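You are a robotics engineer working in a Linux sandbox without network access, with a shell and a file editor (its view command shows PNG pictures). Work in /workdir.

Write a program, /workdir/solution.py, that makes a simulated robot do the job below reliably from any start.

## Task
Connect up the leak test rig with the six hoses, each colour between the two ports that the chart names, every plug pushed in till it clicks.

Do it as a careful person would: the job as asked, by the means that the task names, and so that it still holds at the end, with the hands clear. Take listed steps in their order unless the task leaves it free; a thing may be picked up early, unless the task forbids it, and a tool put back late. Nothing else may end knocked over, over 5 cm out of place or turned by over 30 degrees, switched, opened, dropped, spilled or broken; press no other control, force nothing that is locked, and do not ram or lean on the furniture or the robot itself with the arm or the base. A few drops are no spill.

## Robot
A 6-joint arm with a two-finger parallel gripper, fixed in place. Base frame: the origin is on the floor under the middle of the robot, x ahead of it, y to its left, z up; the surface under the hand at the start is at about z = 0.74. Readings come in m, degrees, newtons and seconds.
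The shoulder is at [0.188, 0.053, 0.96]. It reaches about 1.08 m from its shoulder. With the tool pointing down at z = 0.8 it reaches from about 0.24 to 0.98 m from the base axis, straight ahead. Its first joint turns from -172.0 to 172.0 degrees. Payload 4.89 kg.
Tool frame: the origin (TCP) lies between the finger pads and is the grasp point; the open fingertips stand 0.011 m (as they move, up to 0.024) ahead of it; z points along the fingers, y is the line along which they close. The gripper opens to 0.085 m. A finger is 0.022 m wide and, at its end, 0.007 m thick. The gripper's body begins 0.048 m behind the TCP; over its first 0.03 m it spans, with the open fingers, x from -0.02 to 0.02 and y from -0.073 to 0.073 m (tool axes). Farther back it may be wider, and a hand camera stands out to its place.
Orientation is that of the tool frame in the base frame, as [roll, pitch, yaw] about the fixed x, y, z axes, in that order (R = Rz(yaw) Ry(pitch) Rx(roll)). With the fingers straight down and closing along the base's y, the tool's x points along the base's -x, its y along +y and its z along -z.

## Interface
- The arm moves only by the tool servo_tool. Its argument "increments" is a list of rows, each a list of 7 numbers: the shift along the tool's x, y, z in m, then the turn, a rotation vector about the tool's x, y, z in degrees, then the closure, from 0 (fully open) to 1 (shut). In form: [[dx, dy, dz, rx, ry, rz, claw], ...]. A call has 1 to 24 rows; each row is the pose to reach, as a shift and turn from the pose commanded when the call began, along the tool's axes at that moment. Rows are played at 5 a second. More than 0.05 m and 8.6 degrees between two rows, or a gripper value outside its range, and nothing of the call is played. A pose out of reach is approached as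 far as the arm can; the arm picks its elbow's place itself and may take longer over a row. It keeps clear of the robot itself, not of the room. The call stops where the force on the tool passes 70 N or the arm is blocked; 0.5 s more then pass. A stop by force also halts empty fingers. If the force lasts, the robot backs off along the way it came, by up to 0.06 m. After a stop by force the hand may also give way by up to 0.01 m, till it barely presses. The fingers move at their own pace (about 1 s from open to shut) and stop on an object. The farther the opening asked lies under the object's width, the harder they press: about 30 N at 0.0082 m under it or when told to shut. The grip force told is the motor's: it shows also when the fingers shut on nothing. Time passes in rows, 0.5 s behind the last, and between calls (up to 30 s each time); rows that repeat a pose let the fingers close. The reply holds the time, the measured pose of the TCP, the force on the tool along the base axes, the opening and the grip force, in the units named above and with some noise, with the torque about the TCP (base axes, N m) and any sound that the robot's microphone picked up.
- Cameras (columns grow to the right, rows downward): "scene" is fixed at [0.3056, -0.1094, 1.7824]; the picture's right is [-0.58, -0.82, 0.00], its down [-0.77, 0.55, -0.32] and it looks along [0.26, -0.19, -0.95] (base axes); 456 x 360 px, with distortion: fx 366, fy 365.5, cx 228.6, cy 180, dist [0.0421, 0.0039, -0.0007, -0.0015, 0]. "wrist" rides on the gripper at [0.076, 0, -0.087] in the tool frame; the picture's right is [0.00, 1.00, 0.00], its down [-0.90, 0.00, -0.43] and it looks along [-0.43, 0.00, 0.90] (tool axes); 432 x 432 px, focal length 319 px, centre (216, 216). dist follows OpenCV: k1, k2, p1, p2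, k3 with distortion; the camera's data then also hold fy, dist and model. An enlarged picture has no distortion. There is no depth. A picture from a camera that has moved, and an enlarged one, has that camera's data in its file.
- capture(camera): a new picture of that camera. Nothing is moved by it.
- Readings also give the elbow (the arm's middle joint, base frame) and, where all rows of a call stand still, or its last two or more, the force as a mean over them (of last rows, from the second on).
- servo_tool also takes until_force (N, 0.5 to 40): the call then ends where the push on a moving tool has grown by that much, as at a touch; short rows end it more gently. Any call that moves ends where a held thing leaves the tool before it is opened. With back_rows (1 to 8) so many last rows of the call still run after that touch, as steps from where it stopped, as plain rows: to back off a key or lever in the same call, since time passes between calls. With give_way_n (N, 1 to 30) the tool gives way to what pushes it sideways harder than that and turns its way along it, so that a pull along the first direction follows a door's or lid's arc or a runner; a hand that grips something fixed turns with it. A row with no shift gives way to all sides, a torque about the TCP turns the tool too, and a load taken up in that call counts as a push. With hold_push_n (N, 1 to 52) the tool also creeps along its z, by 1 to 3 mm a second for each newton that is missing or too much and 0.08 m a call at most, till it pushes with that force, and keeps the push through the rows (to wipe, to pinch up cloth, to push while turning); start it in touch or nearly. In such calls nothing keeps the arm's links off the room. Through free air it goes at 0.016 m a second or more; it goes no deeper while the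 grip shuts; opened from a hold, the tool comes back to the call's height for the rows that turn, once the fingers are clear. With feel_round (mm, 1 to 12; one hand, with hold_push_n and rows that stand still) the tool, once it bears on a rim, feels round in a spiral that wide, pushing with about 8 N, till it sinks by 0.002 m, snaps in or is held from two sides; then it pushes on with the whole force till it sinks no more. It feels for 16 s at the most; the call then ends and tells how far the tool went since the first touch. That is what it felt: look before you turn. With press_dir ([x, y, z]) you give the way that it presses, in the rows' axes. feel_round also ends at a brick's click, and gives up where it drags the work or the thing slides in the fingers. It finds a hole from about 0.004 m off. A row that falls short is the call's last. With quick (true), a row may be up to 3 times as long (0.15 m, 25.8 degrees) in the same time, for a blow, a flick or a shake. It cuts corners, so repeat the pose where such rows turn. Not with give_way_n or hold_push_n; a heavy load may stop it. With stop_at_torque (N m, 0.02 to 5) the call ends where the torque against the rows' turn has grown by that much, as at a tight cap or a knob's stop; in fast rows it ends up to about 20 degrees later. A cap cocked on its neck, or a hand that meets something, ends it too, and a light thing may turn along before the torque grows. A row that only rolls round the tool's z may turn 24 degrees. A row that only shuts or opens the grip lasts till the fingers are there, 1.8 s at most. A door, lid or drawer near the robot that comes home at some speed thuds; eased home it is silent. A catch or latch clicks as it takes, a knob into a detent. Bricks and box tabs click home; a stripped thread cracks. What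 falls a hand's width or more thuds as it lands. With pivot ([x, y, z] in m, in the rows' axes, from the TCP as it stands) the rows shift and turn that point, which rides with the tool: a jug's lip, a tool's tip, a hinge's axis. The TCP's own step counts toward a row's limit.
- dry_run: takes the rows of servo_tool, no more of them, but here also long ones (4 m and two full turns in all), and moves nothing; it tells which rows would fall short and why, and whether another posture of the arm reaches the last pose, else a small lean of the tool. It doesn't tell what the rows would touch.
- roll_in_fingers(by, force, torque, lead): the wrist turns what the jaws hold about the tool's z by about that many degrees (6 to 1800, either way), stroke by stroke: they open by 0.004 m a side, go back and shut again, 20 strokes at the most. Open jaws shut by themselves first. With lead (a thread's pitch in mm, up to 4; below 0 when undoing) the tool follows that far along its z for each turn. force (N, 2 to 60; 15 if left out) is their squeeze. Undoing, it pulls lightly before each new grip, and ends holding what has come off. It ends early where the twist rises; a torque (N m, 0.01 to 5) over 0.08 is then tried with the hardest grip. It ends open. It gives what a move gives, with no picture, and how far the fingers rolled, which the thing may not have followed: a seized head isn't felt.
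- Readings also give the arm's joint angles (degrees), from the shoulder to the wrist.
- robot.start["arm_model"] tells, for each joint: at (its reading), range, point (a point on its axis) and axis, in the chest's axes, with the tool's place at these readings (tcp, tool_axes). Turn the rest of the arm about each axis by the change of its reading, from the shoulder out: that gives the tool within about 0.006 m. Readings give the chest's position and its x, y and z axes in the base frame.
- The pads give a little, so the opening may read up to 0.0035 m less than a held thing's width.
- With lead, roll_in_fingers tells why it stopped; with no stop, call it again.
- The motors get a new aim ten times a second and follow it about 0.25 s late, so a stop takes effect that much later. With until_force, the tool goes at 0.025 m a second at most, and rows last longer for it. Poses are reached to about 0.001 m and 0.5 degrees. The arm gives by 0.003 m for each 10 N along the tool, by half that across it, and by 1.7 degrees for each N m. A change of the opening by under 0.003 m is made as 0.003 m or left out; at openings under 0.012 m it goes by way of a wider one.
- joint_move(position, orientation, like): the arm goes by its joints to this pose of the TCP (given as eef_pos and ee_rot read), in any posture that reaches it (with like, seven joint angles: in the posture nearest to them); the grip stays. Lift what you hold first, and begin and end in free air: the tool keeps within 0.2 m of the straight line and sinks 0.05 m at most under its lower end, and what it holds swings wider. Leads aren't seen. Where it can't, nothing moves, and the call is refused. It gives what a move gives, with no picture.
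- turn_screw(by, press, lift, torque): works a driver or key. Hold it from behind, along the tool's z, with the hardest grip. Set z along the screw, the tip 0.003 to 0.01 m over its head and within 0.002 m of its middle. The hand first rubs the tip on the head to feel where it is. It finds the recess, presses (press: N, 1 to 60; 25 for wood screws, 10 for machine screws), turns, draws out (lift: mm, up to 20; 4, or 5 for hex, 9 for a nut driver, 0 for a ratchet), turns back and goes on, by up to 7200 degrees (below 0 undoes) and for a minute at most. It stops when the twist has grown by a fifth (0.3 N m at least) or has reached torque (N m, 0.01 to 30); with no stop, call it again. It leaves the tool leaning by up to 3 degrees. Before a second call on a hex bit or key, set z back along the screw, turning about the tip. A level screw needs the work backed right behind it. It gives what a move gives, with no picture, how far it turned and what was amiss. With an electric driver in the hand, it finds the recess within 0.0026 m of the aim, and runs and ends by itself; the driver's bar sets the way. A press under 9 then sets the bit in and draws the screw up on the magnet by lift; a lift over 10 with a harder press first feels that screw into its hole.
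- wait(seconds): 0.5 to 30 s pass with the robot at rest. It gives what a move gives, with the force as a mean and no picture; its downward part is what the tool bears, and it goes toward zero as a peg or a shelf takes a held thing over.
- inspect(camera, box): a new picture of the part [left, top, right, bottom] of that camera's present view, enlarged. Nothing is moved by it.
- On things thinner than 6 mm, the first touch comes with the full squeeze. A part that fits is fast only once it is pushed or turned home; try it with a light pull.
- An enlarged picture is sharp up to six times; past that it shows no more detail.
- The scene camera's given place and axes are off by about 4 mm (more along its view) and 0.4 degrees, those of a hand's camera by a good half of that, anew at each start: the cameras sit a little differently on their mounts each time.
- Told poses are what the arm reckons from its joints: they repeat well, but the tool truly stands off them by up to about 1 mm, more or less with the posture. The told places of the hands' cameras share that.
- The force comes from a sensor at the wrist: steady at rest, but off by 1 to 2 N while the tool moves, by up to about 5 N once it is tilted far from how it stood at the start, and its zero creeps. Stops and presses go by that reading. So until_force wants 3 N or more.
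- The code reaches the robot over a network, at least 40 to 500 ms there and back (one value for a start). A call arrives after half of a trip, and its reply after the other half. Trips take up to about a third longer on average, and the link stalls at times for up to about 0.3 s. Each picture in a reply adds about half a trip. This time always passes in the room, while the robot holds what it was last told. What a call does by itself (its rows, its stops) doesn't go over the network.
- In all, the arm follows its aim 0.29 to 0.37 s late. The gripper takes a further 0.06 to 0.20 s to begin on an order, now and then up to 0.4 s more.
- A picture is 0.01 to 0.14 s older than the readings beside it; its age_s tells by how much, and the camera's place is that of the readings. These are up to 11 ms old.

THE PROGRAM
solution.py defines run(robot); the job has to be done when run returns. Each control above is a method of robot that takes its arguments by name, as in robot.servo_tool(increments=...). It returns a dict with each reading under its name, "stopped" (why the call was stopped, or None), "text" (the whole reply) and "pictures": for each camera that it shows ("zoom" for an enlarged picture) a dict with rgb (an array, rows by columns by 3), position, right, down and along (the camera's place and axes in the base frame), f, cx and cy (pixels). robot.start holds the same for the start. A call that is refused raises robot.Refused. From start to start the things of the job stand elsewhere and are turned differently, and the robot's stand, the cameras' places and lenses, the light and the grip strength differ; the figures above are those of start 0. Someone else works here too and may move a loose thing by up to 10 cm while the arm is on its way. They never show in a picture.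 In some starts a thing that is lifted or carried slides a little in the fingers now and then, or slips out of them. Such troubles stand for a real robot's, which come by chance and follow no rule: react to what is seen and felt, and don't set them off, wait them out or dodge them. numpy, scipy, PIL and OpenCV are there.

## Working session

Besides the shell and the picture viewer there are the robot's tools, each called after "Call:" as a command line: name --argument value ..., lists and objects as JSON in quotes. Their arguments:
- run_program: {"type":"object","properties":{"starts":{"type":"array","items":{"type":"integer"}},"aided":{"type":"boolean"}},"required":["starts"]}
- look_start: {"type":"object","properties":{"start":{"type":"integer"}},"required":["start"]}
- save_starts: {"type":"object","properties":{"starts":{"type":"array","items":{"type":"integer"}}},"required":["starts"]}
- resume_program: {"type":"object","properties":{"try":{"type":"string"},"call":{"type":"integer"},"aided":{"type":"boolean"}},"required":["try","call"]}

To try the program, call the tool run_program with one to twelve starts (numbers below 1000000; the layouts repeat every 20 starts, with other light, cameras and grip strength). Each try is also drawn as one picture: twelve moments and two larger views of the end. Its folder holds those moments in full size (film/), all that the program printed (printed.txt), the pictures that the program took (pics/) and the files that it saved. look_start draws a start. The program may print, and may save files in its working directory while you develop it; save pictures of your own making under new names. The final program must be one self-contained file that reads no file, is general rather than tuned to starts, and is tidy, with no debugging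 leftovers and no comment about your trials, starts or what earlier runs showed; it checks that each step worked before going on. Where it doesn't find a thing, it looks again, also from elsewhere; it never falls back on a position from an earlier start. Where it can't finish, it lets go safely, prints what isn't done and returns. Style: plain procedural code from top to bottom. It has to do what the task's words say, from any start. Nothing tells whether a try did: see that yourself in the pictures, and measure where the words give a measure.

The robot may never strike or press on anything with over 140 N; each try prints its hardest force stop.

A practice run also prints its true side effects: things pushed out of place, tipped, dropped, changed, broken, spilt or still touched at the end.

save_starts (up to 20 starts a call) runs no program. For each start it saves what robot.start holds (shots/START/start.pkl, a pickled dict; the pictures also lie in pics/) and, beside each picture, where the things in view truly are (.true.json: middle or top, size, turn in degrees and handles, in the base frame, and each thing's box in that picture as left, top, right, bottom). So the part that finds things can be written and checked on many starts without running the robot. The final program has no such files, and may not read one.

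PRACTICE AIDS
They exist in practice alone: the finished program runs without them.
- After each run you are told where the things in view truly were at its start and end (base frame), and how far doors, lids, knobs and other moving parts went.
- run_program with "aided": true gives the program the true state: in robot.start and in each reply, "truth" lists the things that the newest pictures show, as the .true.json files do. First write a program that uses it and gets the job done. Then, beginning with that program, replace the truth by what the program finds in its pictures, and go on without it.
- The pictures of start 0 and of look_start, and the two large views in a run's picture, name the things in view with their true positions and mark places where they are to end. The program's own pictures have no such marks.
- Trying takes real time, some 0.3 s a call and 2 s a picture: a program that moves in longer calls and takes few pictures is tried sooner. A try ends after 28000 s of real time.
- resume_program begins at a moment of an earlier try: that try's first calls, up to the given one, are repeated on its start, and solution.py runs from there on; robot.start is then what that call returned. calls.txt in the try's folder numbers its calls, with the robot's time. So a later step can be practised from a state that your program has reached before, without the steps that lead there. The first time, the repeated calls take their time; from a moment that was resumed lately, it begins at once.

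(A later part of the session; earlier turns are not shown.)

View /workdir/pics/a.png

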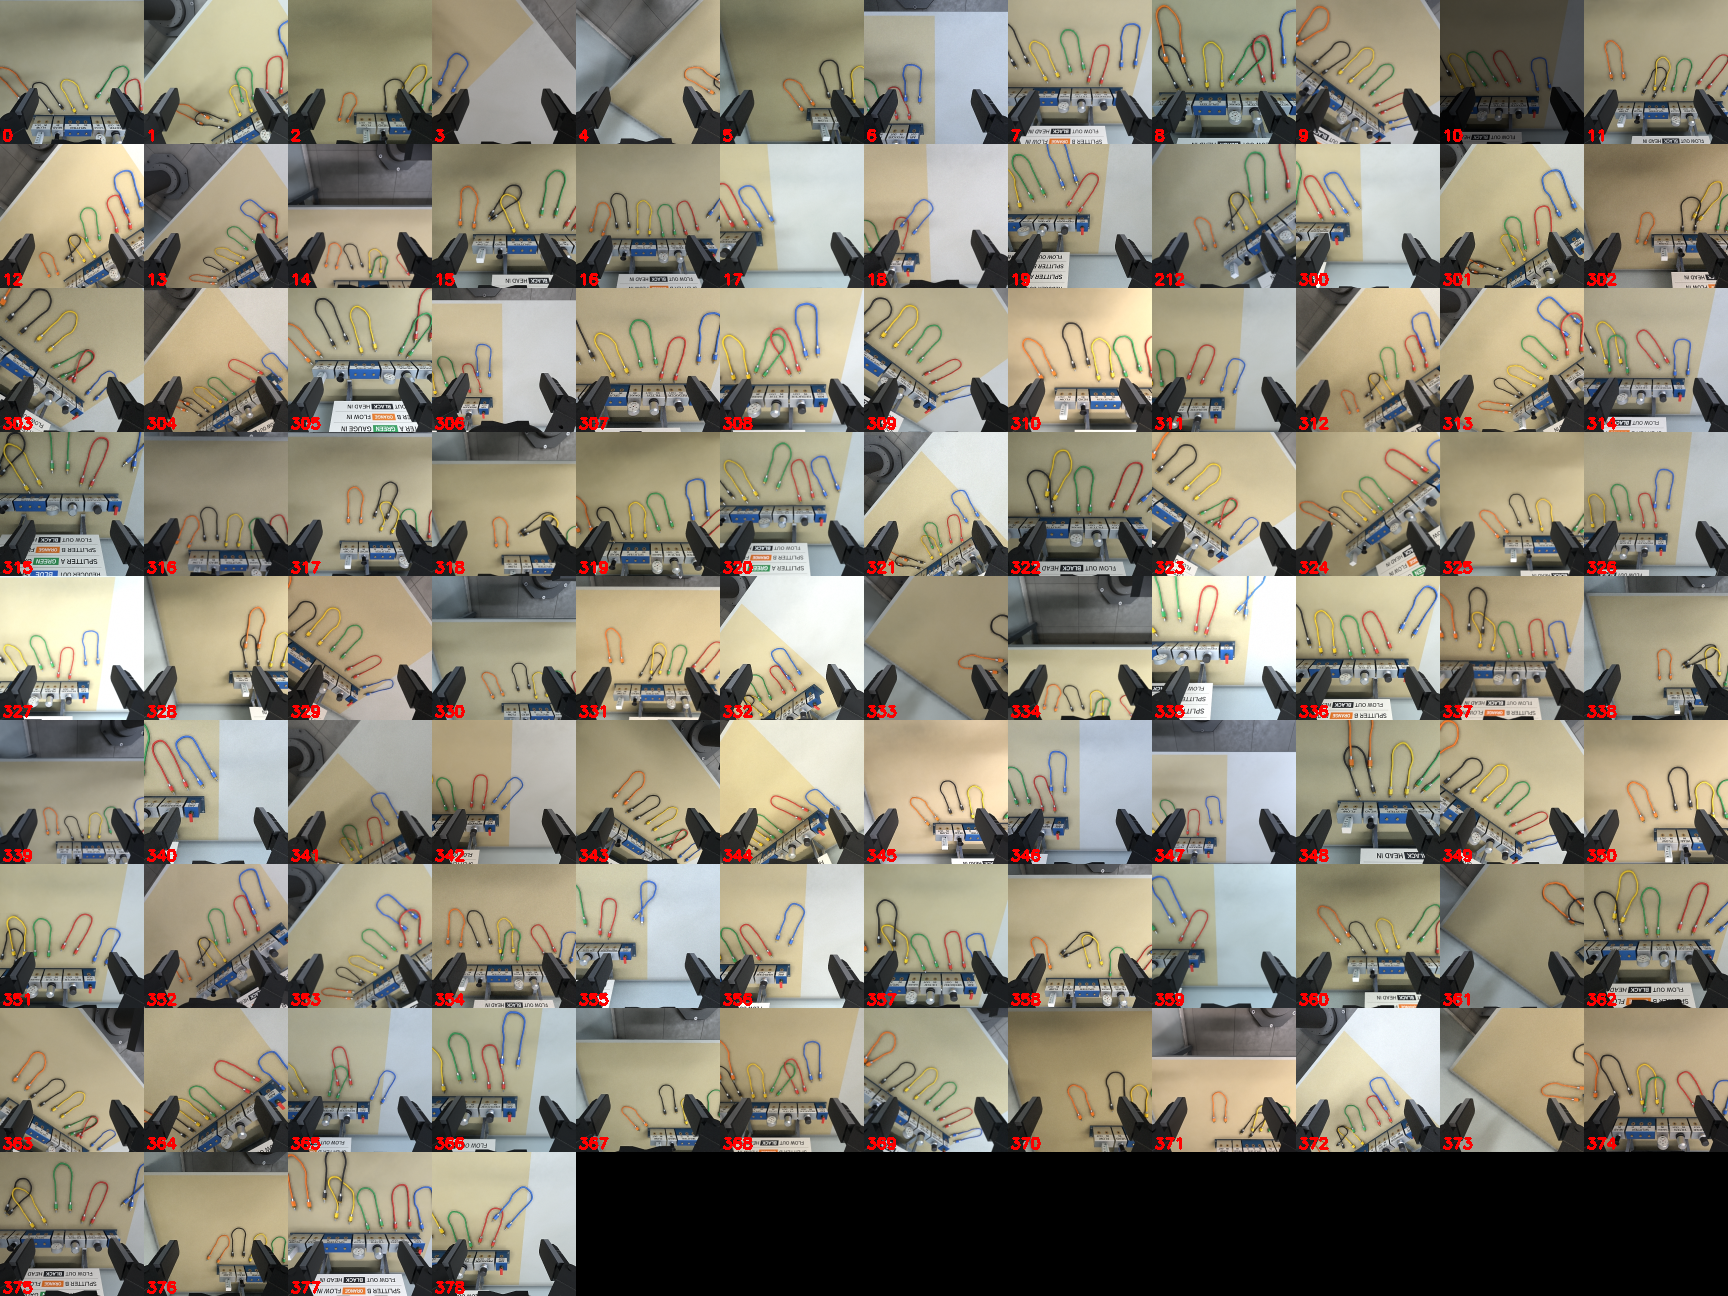

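Call:
run_program --starts '[212,327,335,369,353,302,370,344]'

```text
start 212: the program ran to its end; ended at 2398 s after 1280 calls; force stops 0; side effects: none; picture: runs/029_start212/film.png
truly, at the start (base frame, m): red hose middle [0.45, 0.474, 0.744]; red hose plug middle [0.534, 0.55, 0.747], turned -71.0 degrees; red hose plug middle [0.555, 0.49, 0.747], turned -71.0 degrees; yellow hose middle [0.647, 0.313, 0.744]; yellow hose plug middle [0.722, 0.395, 0.747], turned -61.0 degrees; yellow hose plug middle [0.753, 0.339, 0.747], turned -61.0 degrees; blue hose middle [0.348, 0.492, 0.744]; blue hose plug middle [0.422, 0.573, 0.747], turned -59.0 degrees; blue hose plug middle [0.455, 0.518, 0.747], turned -59.0 degrees; green hose middle [0.504, 0.354, 0.744]; green hose plug middle [0.599, 0.41, 0.747], turned -76.0 degrees; green hose plug middle [0.614, 0.348, 0.747], turned -76.0 degrees; orange hose middle [0.768, 0.134, 0.744]; orange hose plug middle [0.861, 0.185, 0.747], turned -79.0 degrees; orange hose plug middle [0.88, 0.13, 0.747], turned -77.0 degrees; black hose middle [0.647, 0.277, 0.748]
truly, at the end (base frame, m): red hose middle [0.512, 0.49, 0.765]; red hose plug middle [0.522, 0.62, 0.78], turned -44.0 degrees; red hose plug middle [0.631, 0.511, 0.78], turned -46.0 degrees; yellow hose middle [0.539, 0.459, 0.766]; yellow hose plug middle [0.563, 0.579, 0.78], turned -45.0 degrees; yellow hose plug middle [0.657, 0.484, 0.78], turned -46.0 degrees; blue hose middle [0.599, 0.412, 0.77]; blue hose plug middle [0.59, 0.551, 0.78], turned -43.0 degrees; blue hose plug middle [0.74, 0.402, 0.78], turned -46.0 degrees; green hose middle [0.658, 0.337, 0.768]; green hose plug middle [0.699, 0.443, 0.78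], turned -45.0 degrees; green hose plug middle [0.767, 0.375, 0.78], turned -45.0 degrees; orange hose middle [0.761, 0.235, 0.767]; orange hose plug middle [0.794, 0.348, 0.78], turned -45.0 degrees; orange hose plug middle [0.876, 0.266, 0.78], turned -45.0 degrees; black hose middle [0.795, 0.2, 0.773]
A hose slipped out of the fingers.
A hose slipped out of the fingers.
All six hoses are connected as the chart says.
27 ppccccp-f-p-f-ccp-fpccccccc

start 327: the program ran to its end; ended at 2180 s after 1127 calls; force stops 0; side effects: none; picture: runs/029_start327/film.png
truly, at the start (base frame, m): red hose middle [0.723, 0.031, 0.744]; red hose plug middle [0.832, 0.046, 0.747], turned -99.0 degrees; red hose plug middle [0.822, -0.017, 0.747], turned -99.0 degrees; yellow hose middle [0.704, -0.231, 0.744]; yellow hose plug middle [0.794, -0.167, 0.747], turned -72.0 degrees; yellow hose plug middle [0.815, -0.228, 0.747], turned -72.0 degrees; blue hose middle [0.634, 0.15, 0.744]; blue hose plug middle [0.735, 0.194, 0.747], turned -83.0 degrees; blue hose plug middle [0.743, 0.13, 0.747], turned -83.0 degrees; green hose middle [0.658, -0.098, 0.744]; green hose plug middle [0.753, -0.043, 0.747], turned -77.0 degrees; green hose plug middle [0.767, -0.106, 0.747], turned -77.0 degrees; orange hose middle [0.762, -0.553, 0.744]; orange hose plug middle [0.834, -0.47, 0.747], turned -58.0 degrees; orange hose plug middle [0.868, -0.524, 0.747], turned -58.0 degrees; black hose middle [0.629, -0.356, 0.744]
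truly, at the end (base frame, m): red hose middle [0.758, 0.044, 0.764]; red hose plug middle [0.857, 0.119, 0.78], turned -89.0 degrees; red hose plug middle [0.857, -0.034, 0.779], turned -91.0 degrees; yellow hose middle [0.756, -0.004, 0.765]; yellow hose plug middle [0.857, 0.061, 0.78], turned -90.0 degrees; yellow hose plug middle [0.857, -0.072, 0.78], turned -91.0 degrees; blue hose middle [0.765, -0.082, 0.769]; blue hose plug middle [0.857, 0.023, 0.78], turned -88.0 degrees; blue hose plug middle [0.857, -0.188, 0.78], turned -91.0 degrees; green hose middle [0.754, -0.177, 0.768]; green hose plug middle [0.858, -0.131, 0.78], turned -90.0 degrees; green hose plug middle [0.857, -0.226, 0.78], turned -91.0 degrees; orange hose middle [0.755, -0.321, 0.767]; orange hose plug middle [0.858, -0.265, 0.78], turned -89.0 degrees; orange hose plug middle [0.858, -0.381, 0.78], turned -90.0 degrees; black hose middle [0.754, -0.369, 0.767]
A hose slipped out of the fingers.
A hose slipped out of the fingers.
All six hoses are connected as the chart says.
16 ppccccccpccccccc

start 335: the program ran to its end; ended at 1686 s after 978 calls; force stops 0; side effects: none; picture: runs/029_start335/film.png
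truly, at the start (base frame, m): red hose middle [0.564, -0.059, 0.744]; red hose plug middle [0.671, -0.07, 0.747], turned -112.0 degrees; red hose plug middle [0.658, -0.114, 0.747], turned -104.0 degrees; yellow hose middle [0.582, -0.371, 0.747]; yellow hose plug middle [0.666, -0.299, 0.747], turned -66.0 degrees; yellow hose plug middle [0.692, -0.359, 0.748], turned -67.0 degrees; blue hose middle [0.49, 0.116, 0.746]; blue hose plug middle [0.591, 0.098, 0.749], turned 90.0 degrees; blue hose plug middle [0.576, 0.068, 0.747], turned 50.0 degrees; green hose middle [0.495, -0.203, 0.744]; green hose plug middle [0.601, -0.175, 0.747], turned -92.0 degrees; green hose plug middle [0.599, -0.239, 0.747], turned -92.0 degrees; orange hose middle [0.556, -0.557, 0.744]; orange hose plug middle [0.666, -0.547, 0.747], turned -102.0 degrees; orange hose plug middle [0.653, -0.61, 0.747], turned -102.0 degrees; black hose middle [0.538, -0.39, 0.746]
truly, at the end (base frame, m): red hose middle [0.608, -0.057, 0.766]; red hose plug middle [0.707, 0.019, 0.78], turned -89.0 degrees; red hose plug middle [0.707, -0.135, 0.78], turned -90.0 degrees; yellow hose middle [0.606, -0.105, 0.766]; yellow hose plug middle [0.707, -0.039, 0.78], turned -90.0 degrees; yellow hose plug middle [0.707, -0.173, 0.78], turned -90.0 degrees; blue hose middle [0.616, -0.184, 0.772]; blue hose plug middle [0.707, -0.289, 0.78], turned 89.0 degrees; blue hose plug middle [0.707, -0.078, 0.78], turned 92.0 degrees; green hose middle [0.604, -0.277, 0.77]; green hose plug middle [0.707, -0.231, 0.78], turned -90.0 degrees; green hose plug middle [0.707, -0.327, 0.78], turned -91.0 degrees; orange hose middle [0.605, -0.421, 0.765]; orange hose plug middle [0.707, -0.365, 0.78], turned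 -90.0 degrees; orange hose plug middle [0.707, -0.481, 0.78], turned -90.0 degrees; black hose middle [0.604, -0.47, 0.768]
All six hoses are connected as the chart says.
16 pccccp-fcccccccc

start 369: the program ran to its end; ended at 2203 s after 1114 calls; force stops 0; side effects: none; picture: runs/029_start369/film.png
truly, at the start (base frame, m): red hose middle [0.644, -0.28, 0.744]; red hose plug middle [0.727, -0.353, 0.747], turned -148.0 degrees; red hose plug middle [0.673, -0.387, 0.747], turned -148.0 degrees; yellow hose middle [0.422, -0.465, 0.744]; yellow hose plug middle [0.519, -0.517, 0.747], turned -135.0 degrees; yellow hose plug middle [0.474, -0.563, 0.747], turned -135.0 degrees; blue hose middle [0.798, -0.193, 0.744]; blue hose plug middle [0.865, -0.28, 0.747], turned -159.0 degrees; blue hose plug middle [0.805, -0.303, 0.747], turned -159.0 degrees; green hose middle [0.495, -0.369, 0.744]; green hose plug middle [0.596, -0.413, 0.747], turned -131.0 degrees; green hose plug middle [0.554, -0.461, 0.747], turned -131.0 degrees; orange hose middle [0.271, -0.64, 0.744]; orange hose plug middle [0.343, -0.715, 0.747], turned -152.0 degrees; orange hose plug middle [0.327, -0.728, 0.747], turned -132.0 degrees; black hose middle [0.391, -0.571, 0.744]
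truly, at the end (base frame, m): red hose middle [0.67, -0.33, 0.768]; red hose plug middle [0.796, -0.346, 0.78], turned -134.0 degrees; red hose plug middle [0.688, -0.454, 0.78], turned -135.0 degrees; yellow hose middle [0.636, -0.363, 0.765]; yellow hose plug middle [0.755, -0.387, 0.78], turned -134.0 degrees; yellow hose plug middle [0.661, -0.481, 0.78], turned -135.0 degrees; blue hose middle [0.589, -0.424, 0.768]; blue hose plug middle [0.728, -0.413, 0.78], turned -134.0 degrees; blue hose plug middle [0.579, -0.563, 0.78], turned -136.0 degrees; green hose middle [0.512, -0.484, 0.766]; green hose plug middle [0.619, -0.522, 0.78], turned -134.0 degrees; green hose plug middle [0.552, -0.59, 0.78], turned -135.0 degrees; orange hose middle [0.41, -0.586, 0.768]; orange hose plug middle [0.525, -0.617, 0.78], turned -135.0 degrees; orange hose plug middle [0.443, -0.699, 0.78], turned -135.0 degrees; black hose middle [0.376, -0.62, 0.768]
All six hoses are connected as the chart says.
21 pp-p--fpccccccpcccccc

start 353: the program ran to its end; ended at 2075 s after 1123 calls; force stops 0; side effects: none; picture: runs/029_start353/film.png
truly, at the start (base frame, m): red hose middle [0.14, 0.797, 0.752]; red hose plug middle [0.228, 0.863, 0.747], turned -73.0 degrees; red hose plug middle [0.247, 0.802, 0.747], turned -73.0 degrees; yellow hose middle [0.361, 0.587, 0.744]; yellow hose plug middle [0.387, 0.696, 0.747], turned -28.0 degrees; yellow hose plug middle [0.436, 0.663, 0.747], turned -28.0 degrees; blue hose middle [0.075, 0.709, 0.744]; blue hose plug middle [0.107, 0.814, 0.747], turned -34.0 degrees; blue hose plug middle [0.16, 0.779, 0.747], turned -34.0 degrees; green hose middle [0.223, 0.646, 0.744]; green hose plug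 middle [0.269, 0.747, 0.747], turned -42.0 degrees; green hose plug middle [0.317, 0.704, 0.747], turned -42.0 degrees; orange hose middle [0.596, 0.411, 0.744]; orange hose plug middle [0.58, 0.52, 0.747], turned -9.0 degrees; orange hose plug middle [0.643, 0.51, 0.747], turned -9.0 degrees; black hose middle [0.443, 0.507, 0.744]
truly, at the end (base frame, m): red hose middle [0.189, 0.81, 0.778]; red hose plug middle [0.204, 0.938, 0.78], turned -45.0 degrees; red hose plug middle [0.313, 0.829, 0.78], turned -46.0 degrees; yellow hose middle [0.221, 0.777, 0.768]; yellow hose plug middle [0.245, 0.897, 0.78], turned -45.0 degrees; yellow hose plug middle [0.34, 0.802, 0.78], turned -45.0 degrees; blue hose middle [0.281, 0.731, 0.768]; blue hose plug middle [0.272, 0.87, 0.78], turned -44.0 degrees; blue hose plug middle [0.421, 0.721, 0.78], turned -47.0 degrees; green hose middle [0.343, 0.654, 0.763]; green hose plug middle [0.381, 0.761, 0.78], turned -44.0 degrees; green hose plug middle [0.449, 0.693, 0.78], turned -45.0 degrees; orange hose middle [0.444, 0.552, 0.766]; orange hose plug middle [0.476, 0.666, 0.78], turned -45.0 degrees; orange hose plug middle [0.558, 0.584, 0.78], turned -45.0 degrees; black hose middle [0.478, 0.517, 0.765]
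A hose slipped out of the fingers.
A hose slipped out of the fingers.
A hose slipped out of the fingers.
A hose slipped out of the fingers.
All six hoses are connected as the chart says.
19 p-pccccccpccccccccc

start 302: the program ran to its end; ended at 1766 s after 990 calls; force stops 0; side effects: none; picture: runs/029_start302/film.png
truly, at the start (base frame, m): red hose middle [0.558, 0.071, 0.744]; red hose plug middle [0.669, 0.079, 0.747], turned -103.0 degrees; red hose plug middle [0.654, 0.017, 0.747], turned -103.0 degrees; yellow hose middle [0.519, -0.193, 0.744]; yellow hose plug middle [0.622, -0.22, 0.747], turned -120.0 degrees; yellow hose plug middle [0.608, -0.251, 0.747], turned -106.0 degrees; blue hose middle [0.563, 0.227, 0.744]; blue hose plug middle [0.667, 0.191, 0.747], turned -126.0 degrees; blue hose plug middle [0.63, 0.139, 0.747], turned -126.0 degrees; green hose middle [0.571, -0.102, 0.744]; green hose plug middle [0.677, -0.074, 0.747], turned -91.0 degrees; green hose plug middle [0.674, -0.124, 0.747], turned -85.0 degrees; orange hose middle [0.662, -0.485, 0.744]; orange hose plug middle [0.769, -0.493, 0.747], turned -111.0 degrees; orange hose plug middle [0.757, -0.536, 0.747], turned -103.0 degrees; black hose middle [0.579, -0.274, 0.746]
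truly, at the end (base frame, m): red hose middle [0.608, 0.044, 0.767]; red hose plug middle [0.707, 0.119, 0.78], turned -89.0 degrees; red hose plug middle [0.707, -0.034, 0.78], turned -91.0 degrees; yellow hose middle [0.606, -0.005, 0.766]; yellow hose plug middle [0.707, 0.061, 0.78], turned -89.0 degrees; yellow hose plug middle [0.707, -0.073, 0.78], turned -90.0 degrees; blue hose middle [0.615, -0.081, 0.769]; blue hose plug middle [0.707, 0.023, 0.78], turned -89.0 degrees; blue hose plug middle [0.707, -0.188, 0.78], turned -92.0 degrees; green hose middle [0.604, -0.178, 0.768]; green hose plug middle [0.708, -0.131, 0.78], turned -90.0 degrees; green hose plug middle [0.707, -0.227, 0.78], turned -91.0 degrees; orange hose middle [0.606, -0.32, 0.763]; orange hose plug middle [0.707, -0.265, 0.78], turned -89.0 degrees; orange hose plug middle [0.708, -0.381, 0.78], turned -90.0 degrees; black hose middle [0.605, -0.37, 0.769]
A hose slipped out of the fingers.
All six hoses are connected as the chart says.
16 pcccccccpccpcccc

start 370: the program ran to its end; ended at 1614 s after 953 calls; force stops 0; side effects: none; picture: runs/029_start370/film.png
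truly, at the start (base frame, m): red hose middle [0.631, 0.022, 0.744]; red hose plug middle [0.714, 0.096, 0.747], turned -65.0 degrees; red hose plug middle [0.741, 0.038, 0.747], turned -65.0 degrees; yellow hose middle [0.645, -0.196, 0.744]; yellow hose plug middle [0.74, -0.14, 0.747], turned -76.0 degrees; yellow hose plug middle [0.755, -0.202, 0.747], turned -76.0 degrees; blue hose middle [0.659, 0.198, 0.744]; blue hose plug middle [0.751, 0.258, 0.747], turned -73.0 degrees; blue hose plug middle [0.769, 0.197, 0.747], turned -73.0 degrees; green hose middle [0.63, -0.101, 0.744]; green hose plug middle [0.709, -0.024, 0.747], turned -63.0 degrees; green hose plug middle [0.738, -0.081, 0.747], turned -63.0 degrees; orange hose middle [0.644, -0.467, 0.744]; orange hose plug middle [0.733, -0.401, 0.747], turned -71.0 degrees; orange hose plug middle [0.754, -0.461, 0.747], turned -70.0 degrees; black hose middle [0.585, -0.307, 0.744]
truly, at the end (base frame, m): red hose middle [0.708, 0.093, 0.765]; red hose plug middle [0.807, 0.169, 0.78], turned -90.0 degrees; red hose plug middle [0.807, 0.016, 0.78], turned -90.0 degrees; yellow hose middle [0.706, 0.045, 0.765]; yellow hose plug middle [0.807, 0.111, 0.78], turned -90.0 degrees; yellow hose plug middle [0.807, -0.023, 0.78], turned -90.0 degrees; blue hose middle [0.716, -0.032, 0.769]; blue hose plug middle [0.807, 0.073, 0.78], turned -88.0 degrees; blue hose plug middle [0.807, -0.138, 0.78], turned -91.0 degrees; green hose middle [0.704, -0.128, 0.767]; green hose plug middle [0.807, -0.081, 0.78], turned -90.0 degrees; green hose plug middle [0.807, -0.176, 0.78], turned -91.0 degrees; orange hose middle [0.705, -0.27, 0.766]; orange hose plug middle [0.807, -0.215, 0.78], turned -90.0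 degrees; orange hose plug middle [0.808, -0.33, 0.78], turned -90.0 degrees; black hose middle [0.704, -0.319, 0.768]
All six hoses are connected as the chart says.
15 pccpccccpcccccc

start 344: the program ran to its end; ended at 2273 s after 1031 calls; force stops 0; side effects: none; picture: runs/029_start344/film.png
truly, at the start (base frame, m): red hose middle [0.508, 0.451, 0.744]; red hose plug middle [0.534, 0.559, 0.747], turned -30.0 degrees; red hose plug middle [0.589, 0.527, 0.747], turned -30.0 degrees; yellow hose middle [0.687, 0.251, 0.744]; yellow hose plug middle [0.74, 0.348, 0.747], turned -46.0 degrees; yellow hose plug middle [0.785, 0.302, 0.747], turned -46.0 degrees; blue hose middle [0.48, 0.613, 0.744]; blue hose plug middle [0.526, 0.713, 0.747], turned -41.0 degrees; blue hose plug middle [0.574, 0.671, 0.747], turned -41.0 degrees; green hose middle [0.624, 0.332, 0.744]; green hose plug middle [0.68, 0.427, 0.747], turned -48.0 degrees; green hose plug middle [0.723, 0.38, 0.747], turned -48.0 degrees; orange hose middle [0.733, 0.042, 0.745]; orange hose plug middle [0.758, 0.149, 0.748], turned -30.0 degrees; orange hose plug middle [0.814, 0.117, 0.747], turned -30.0 degrees; black hose middle [0.771, 0.171, 0.744]
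truly, at the end (base frame, m): red hose middle [0.541, 0.461, 0.764]; red hose plug middle [0.558, 0.584, 0.78], turned -45.0 degrees; red hose plug middle [0.666, 0.476, 0.78], turned -46.0 degrees; yellow hose middle [0.573, 0.426, 0.763]; yellow hose plug middle [0.599, 0.543, 0.78], turned -44.0 degrees; yellow hose plug middle [0.693, 0.449, 0.78], turned -45.0 degrees; blue hose middle [0.635, 0.377, 0.769]; blue hose plug middle [0.626, 0.516, 0.78], turned -43.0 degrees; blue hose plug middle [0.775, 0.367, 0.78], turned -46.0 degrees; green hose middle [0.693, 0.302, 0.77]; green hose plug middle [0.734, 0.408, 0.78], turned -45.0 degrees; green hose plug middle [0.802, 0.34, 0.78], turned -46.0 degrees; orange hose middle [0.796, 0.201, 0.764]; orange hose plug middle [0.829, 0.313, 0.78], turned -45.0 degrees; orange hose plug middle [0.911, 0.231, 0.78], turned -45.0 degrees; black hose middle [0.83, 0.165, 0.767]
A hose slipped out of the fingers.
A hose slipped out of the fingers.
All six hoses are connected as the chart says.
18 pccccccpccfccccpcc
```

```bash
cd /workdir/dev; ls ../runs | tail -20; cat sm.py; cat v2.py
```

```text
021_start107
021_start108
021_start109
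021_start110
021_start113
021_start115
022_start115
023_start21
024_start208
024_start212
024_start214
024_start215
029_start212
029_start302
029_start327
029_start335
029_start344
029_start353
029_start369
029_start370
# one line per attempt
import sys,re
for d in sys.argv[1].split(','):
    print('==',d); cur=''; prev=''; n=0; seats=[]
    def flush():
        global cur,prev
        if cur and ('-f' not in sys.argv or 'FAIL' in cur or 'MISS' in cur or 'free' in cur or '!' in cur): print(cur)
        cur=''
    for l in open(f'/workdir/runs/{d}/log.txt'):
        w=l.split(); k=w[1]; r=' '.join(w[2:])
        if k=='adjust': print('adjust',r)
        elif k=='names': x=[float(v) for v in re.findall(r'-?[\d.]+',r)]; print('names',*map(int,x[:12]),'min %.2f'%min(x[12:24]),'margin %.2f'%min(a-b for a,b in zip(x[12:24],x[24:36])),'white',*x[36:])
        elif k=='keep': n=w[2]
        elif k=='CHOSE': flush(); cur='#%s %s:'%(n,r)
        elif k=='close': cur+=' '+' '.join(w[3:])
        elif k=='grip': cur+=' c'+w[3][:4]
        elif k=='seat': seats.append('%.2f/%.1f'%(float(w[3]),float(w[4])))
        elif k=='down' and float(re.findall(r'-?[\d.]+',r)[2])>1.5: cur+=' !down'+re.findall(r'-?[\d.]+',r)[2]
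        elif k=='hand': x=[float(v) for v in re.findall(r'-?[\d.]+(?:e-\d+)?',r)]; cur+=' | h%.2f(%.1f,%.1f,%.1f,p%.0f)'%tuple(x[:5])
        elif k=='rings' and not r: cur+=' noring'
        elif k in('touch','felt','push'): cur+=' %s%s'%(k[0],w[3])
        elif k=='pull': cur+=' pull%s'%w[3]
        elif k=='mv':
            if 'snap' in l: cur+=' S'
            if 'pop' in l: cur+=' !POP'
            if 'thud' in l: cur+=' !thud'
            if 'stopped' in l and ("'until_force': 7" in l or "'until_force': 8" in l or "'until_force'" not in l) and 'feel' not in l: cur+=' !stop:'+l[l.index('stopped'):].strip()[15:45]
        elif k.isupper(): cur+=' '+k+(' '+r if k!='FAILED' else '')
    flush(); print('seats',*seats)
# last survey of runs as a stitched top view
from lib import *
def top(k,res=0.0016):
    k=dec(k); S=k['S']; A,O=np.meshgrid(np.arange(-0.36,0.94,res),np.arange(-0.06,0.42,res)); P=rig_point(S,A,O,0.747)
    out=np.zeros(A.shape+(3,),np.uint8); best=np.full(A.shape,9.)
    for p in k['pictures']:
        px=project(p,P).astype(np.float32); im=bright(p['rgb'],S)
        for q in k.get('plugs',[]): im=outline(im,plug_picture(p,q))
        d=np.hypot(A-rig_place(S,p["at"])[0],O-rig_place(S,p["at"])[1])+9*((px<0)|(px>431)).any(2); m=d<best; best[m]=d[m]
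        out[m]=cv2.remap(im,px,None,cv2.INTER_LINEAR)[m]
    out=np.ascontiguousarray(out[...,::-1]); cv2.putText(out,'%d'%k['n'],(3,out.shape[0]-8),0,0.6,(0,0,255),2); return out
if __name__=='__main__':
    ims=[]
    for a in sys.argv[1].split(','):
        d,_,sel=a.partition(':'); L=[k for k in kept(d) if k['tag']=='survey']
        L=L[-1:] if not sel else L if sel=='all' else [k for k in L if str(k['n']) in sel.split('+')]
        for k in L: im=top(k); cv2.putText(im,d[4:],(60,im.shape[0]-8),0,0.6,(0,0,255),2); ims.append(im)
    mont(ims[:16],2,'/workdir/pics/a.png',float(sys.argv[2]) if len(sys.argv)>2 else None)
```

```bash
cd /workdir/dev; R=$(ls ../runs | grep ^029 | paste -sd,); python3 sm.py $R -f | cut -c1-260; grep -c " row " ../runs/029*/log.txt; python3 v2.py $R 1.0
```

```text
== 029_start212
adjust 49 0.304 [ 0.033 -0.689 -4.136 1.224 -1.729 -1.994] [0.533 0.629 0.781] 44.931 0.538
names 0 3 8 10 4 1 7 5 2 6 11 9 min -0.92 margin 1.43 white 208.0 215.0 223.0
#51 park black: 0.86/0.80 s0.406 d0.105 z0.7493 yaw-31 pitch8.0 roll4 c0.66 MISSED 
#53 free black: DRAG [0.363 0.172] [0.32 0.214]
#54 park black: 0.93/0.88 s0.361 d0.146 z0.7490 yaw-30 pitch5.5 roll62 c0.57 MISSED 
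#59 park black: 0.93/0.90 s0.362 d0.146 z0.7485 yaw-30 pitch5.5 roll2 c0.57 MISSED 
#61 free black: DRAG [0.321 0.213] [0.268 0.298]
#62 park black: 0.82/0.79 s0.310 d0.233 z0.7488 yaw-32 pitch5.0 roll4 c0.58 MISSED 
#77 park black: 0.83/0.80 s0.310 d0.233 z0.7485 yaw-32 pitch6.0 roll62 c0.59 MISSED 
#79 free black: DRAG [0.251 0.273] [0.2 0.305]
#80 park black: 0.94/0.93 s0.257 d0.257 z0.7465 yaw-55 pitch0.0 roll-56 c0.30 c0.32 !down1.53 PARK [-0.02 0.23]
#103 connect black: 0.95/0.94 s0.002 d0.224 z0.7470 yaw-18 pitch3.0 roll4 c0.00 c0.00 LAND 9 [0.46 0.18] !stop:2: the held thing left the too FAILED
seats 0.86/1.8 0.95/1.8 0.92/1.5 0.90/2.0 0.88/1.5 0.90/1.5 0.82/1.8 0.80/1.5 0.90/1.2 0.86/1.5 0.92/1.2 0.87/1.5
== 029_start302
adjust 50 0.370 [-2.585 -0.031 2.676 -1.93 -1.412 1.641] [0.72 0.121 0.781] 0.089 0.538
names 0 3 8 10 4 1 7 5 2 6 11 9 min -0.81 margin 1.57 white 177.0 166.0 157.0
#25 connect red: 0.88/0.88 s0.039 d0.056 z0.7470 yaw-13 pitch-0.5 roll0 c0.00 c0.00 LAND 0 [0.02 0.18] !stop:2: the held thing left the too FAILED
seats 0.82/1.2 0.93/1.2 0.93/1.0 0.88/1.2 0.91/1.8 0.92/1.2 0.88/1.2 0.88/1.2 0.92/1.8 0.87/1.8 0.89/1.5 0.90/1.5
== 029_start327
adjust 51 0.524 [-2.13 -0.405 -0.174 1.223 -2.189 4.634] [0.869 0.12 0.782] -0.016 0.538
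names 0 3 8 10 4 1 7 5 2 6 11 9 min -0.83 margin 1.52 white 240.0 246.0 246.0
#22 park green: 0.87/0.84 s0.164 d0.122 z0.7482 yaw12 pitch-0.5 roll18 c0.00 c0.00 PARK [-0.22 0.11] !thud !stop:20: the held thing left the to
#81 connect black: 0.92/0.92 s-0.120 d0.168 z0.7480 yaw17 pitch-1.0 roll0 c0.30 c0.30 LAND 9 [0.46 0.18] | h0.66(-2.4,0.7,1.3,p4) noring t-2.3 | h0.84(-0.0,0.2,-0.8,p-2) !stop:3: the held thing left the too f27.3 ROCK [0. 3. 0.] ROCK [-0. -3. -0.] ROCK [0. 0. 
seats 0.87/1.2 0.94/1.2 0.87/1.5 0.86/2.2 0.90/1.5 0.91/1.5 0.80/1.5 0.83/1.2 0.82/1.2 0.85/1.2 0.91/1.0 0.87/2.0 0.87/1.2 0.93/1.5 0.88/1.2 0.87/2.0 0.90/1.5 0.92/1.2 0.80/1.5 0.82/1.2 0.79/1.2 0.85/1.0 0.91/1.5 0.87/2.0
== 029_start335
adjust 51 0.525 [-2.191 -2.209 -1.827 0.433 0.694 0.3 ] [0.721 0.021 0.78 ] 0.028 0.538
names 0 3 8 10 4 1 7 5 2 6 11 9 min -0.70 margin 1.53 white 255.0 255.0 255.0
#48 connect blue: 0.90/0.88 s-0.053 d0.148 z0.7472 yaw-40 pitch-2.0 roll6 c0.28 c0.27 !down12.041 MISSED 
#51 free blue: DRAG [-0.076 0.234] [-0.019 0.316]
seats 0.87/1.5 0.95/1.5 0.93/1.5 0.85/1.5 0.90/1.8 0.94/1.5 0.76/1.5 0.78/1.5 0.89/1.8 0.90/1.5 0.91/1.8 0.88/1.8
== 029_start344
adjust 51 0.730 [-1.663 -0.659 -4.839 -2.636 -2.296 -0.443] [0.566 0.594 0.781] 45.058 0.538
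names 0 3 8 10 4 1 7 5 2 6 11 9 min -0.73 margin 1.74 white 204.0 196.0 174.0
#63 connect green: 0.87/0.85 s0.370 d0.085 z0.7475 yaw-42 pitch1.0 roll20 c0.00 c0.00 !stop:4: the held thing left the too FAILED
#66 free green: DRAG [0.315 0.104] [0.323 0.203]
#72 connect orange: 0.91/0.91 s0.482 d0.163 z0.7473 yaw-8 pitch-0.5 roll0 c0.22 c0.10 LAND 8 [0.4 0.18] !thud !stop:2: the held thing left the too FAILED
seats 0.86/1.0 0.91/1.5 0.89/1.0 0.85/1.2 0.88/1.8 0.90/1.2 0.78/1.2 0.81/1.2 0.88/1.0 0.88/1.0 0.90/1.2 0.88/1.2
== 029_start353
adjust 49 0.472 [-1.777 -1.121 2.958 0.259 0.362 -1.222] [0.212 0.946 0.78 ] 44.931 0.538
names 0 3 8 10 4 1 7 5 2 6 11 9 min -0.92 margin 1.51 white 214.0 217.0 217.0
#25 connect black: 0.91/0.91 s0.477 d0.048 z0.7447 yaw16 pitch1.0 roll8 c0.33 c0.32 MISSED 
#28 park black: 0.86/0.84 s0.450 d0.050 z0.7448 yaw-3 pitch0.5 roll4 c0.00 c0.00 PARK [0.31 0.11] !stop:3: the held thing left the too
#74 connect yellow: 0.93/0.92 s0.698 d0.249 z0.7468 yaw-19 pitch-1.0 roll2 c0.00 c0.00 LAND 4 [0.17 0.18] !stop:2: the held thing left the too FAILED
#77 connect yellow: 0.93/0.91 s0.694 d0.251 z0.7465 yaw-16 pitch0.0 roll4 c0.00 c0.00 LAND 4 [0.09 0.2 ] !stop:4: the held thing left the too FAILED
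#85 connect yellow: 0.81/0.80 s0.051 d0.117 z0.7460 yaw58 pitch-0.5 roll44 c0.02 c0.00 !stop:1: the held thing left the too FAILED
seats 0.82/1.5 0.91/1.8 0.91/1.5 0.89/1.5 0.93/1.5 0.88/1.2 0.79/1.5 0.85/1.5 0.81/1.8 0.85/2.2 0.94/1.2 0.90/1.5 0.80/1.8 0.89/1.8 0.91/1.8 0.89/1.8 0.93/1.8 0.88/1.8 0.77/1.5 0.86/1.2 0.81/1.8 0.86/2.0 0.94/1.2 0.90/1.5
== 029_start369
adjust 49 0.329 [-0.723 0.312 2.777 1.737 0.369 0.708] [ 0.804 -0.355 0.781] -45.038 0.538
names 0 3 8 10 4 1 7 5 2 6 11 9 min -0.69 margin 1.55 white 199.0 206.0 209.0
#28 park orange: 0.91/0.90 s0.581 d0.077 z0.7475 yaw-18 pitch0.0 roll40 c0.56 MISSED 
#33 park orange: 0.91/0.90 s0.580 d0.077 z0.7473 yaw-18 pitch-1.0 roll38 c0.57 MISSED 
#35 park orange: 0.92/0.92 s0.602 d0.079 z0.7472 yaw3 pitch0.0 roll26 c0.63 MISSED 
#37 free orange: DRAG [0.565 0.127] [0.529 0.175]
seats 0.78/1.5 0.93/1.5 0.90/1.2 0.90/1.2 0.95/1.5 0.92/1.2 0.90/1.2 0.87/1.5 0.84/1.5 0.88/1.0 0.93/1.0 0.90/1.0
== 029_start370
adjust 49 0.395 [ 0.668 0.52 2.072 0.028 -4.473 3.331] [0.819 0.169 0.781] 0.012 0.538
names 0 3 8 10 4 1 7 5 2 6 11 9 min -0.74 margin 1.47 white 207.0 198.0 180.0
seats 0.85/1.2 0.89/1.2 0.89/1.2 0.86/1.0 0.88/1.2 0.92/1.2 0.83/1.0 0.83/1.0 0.86/1.5 0.85/1.0 0.90/1.5 0.86/1.0
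../runs/029_start212/log.txt:9
../runs/029_start302/log.txt:4
../runs/029_start327/log.txt:6
../runs/029_start335/log.txt:3
../runs/029_start344/log.txt:4
../runs/029_start353/log.txt:11
../runs/029_start369/log.txt:2
../runs/029_start370/log.txt:2
```

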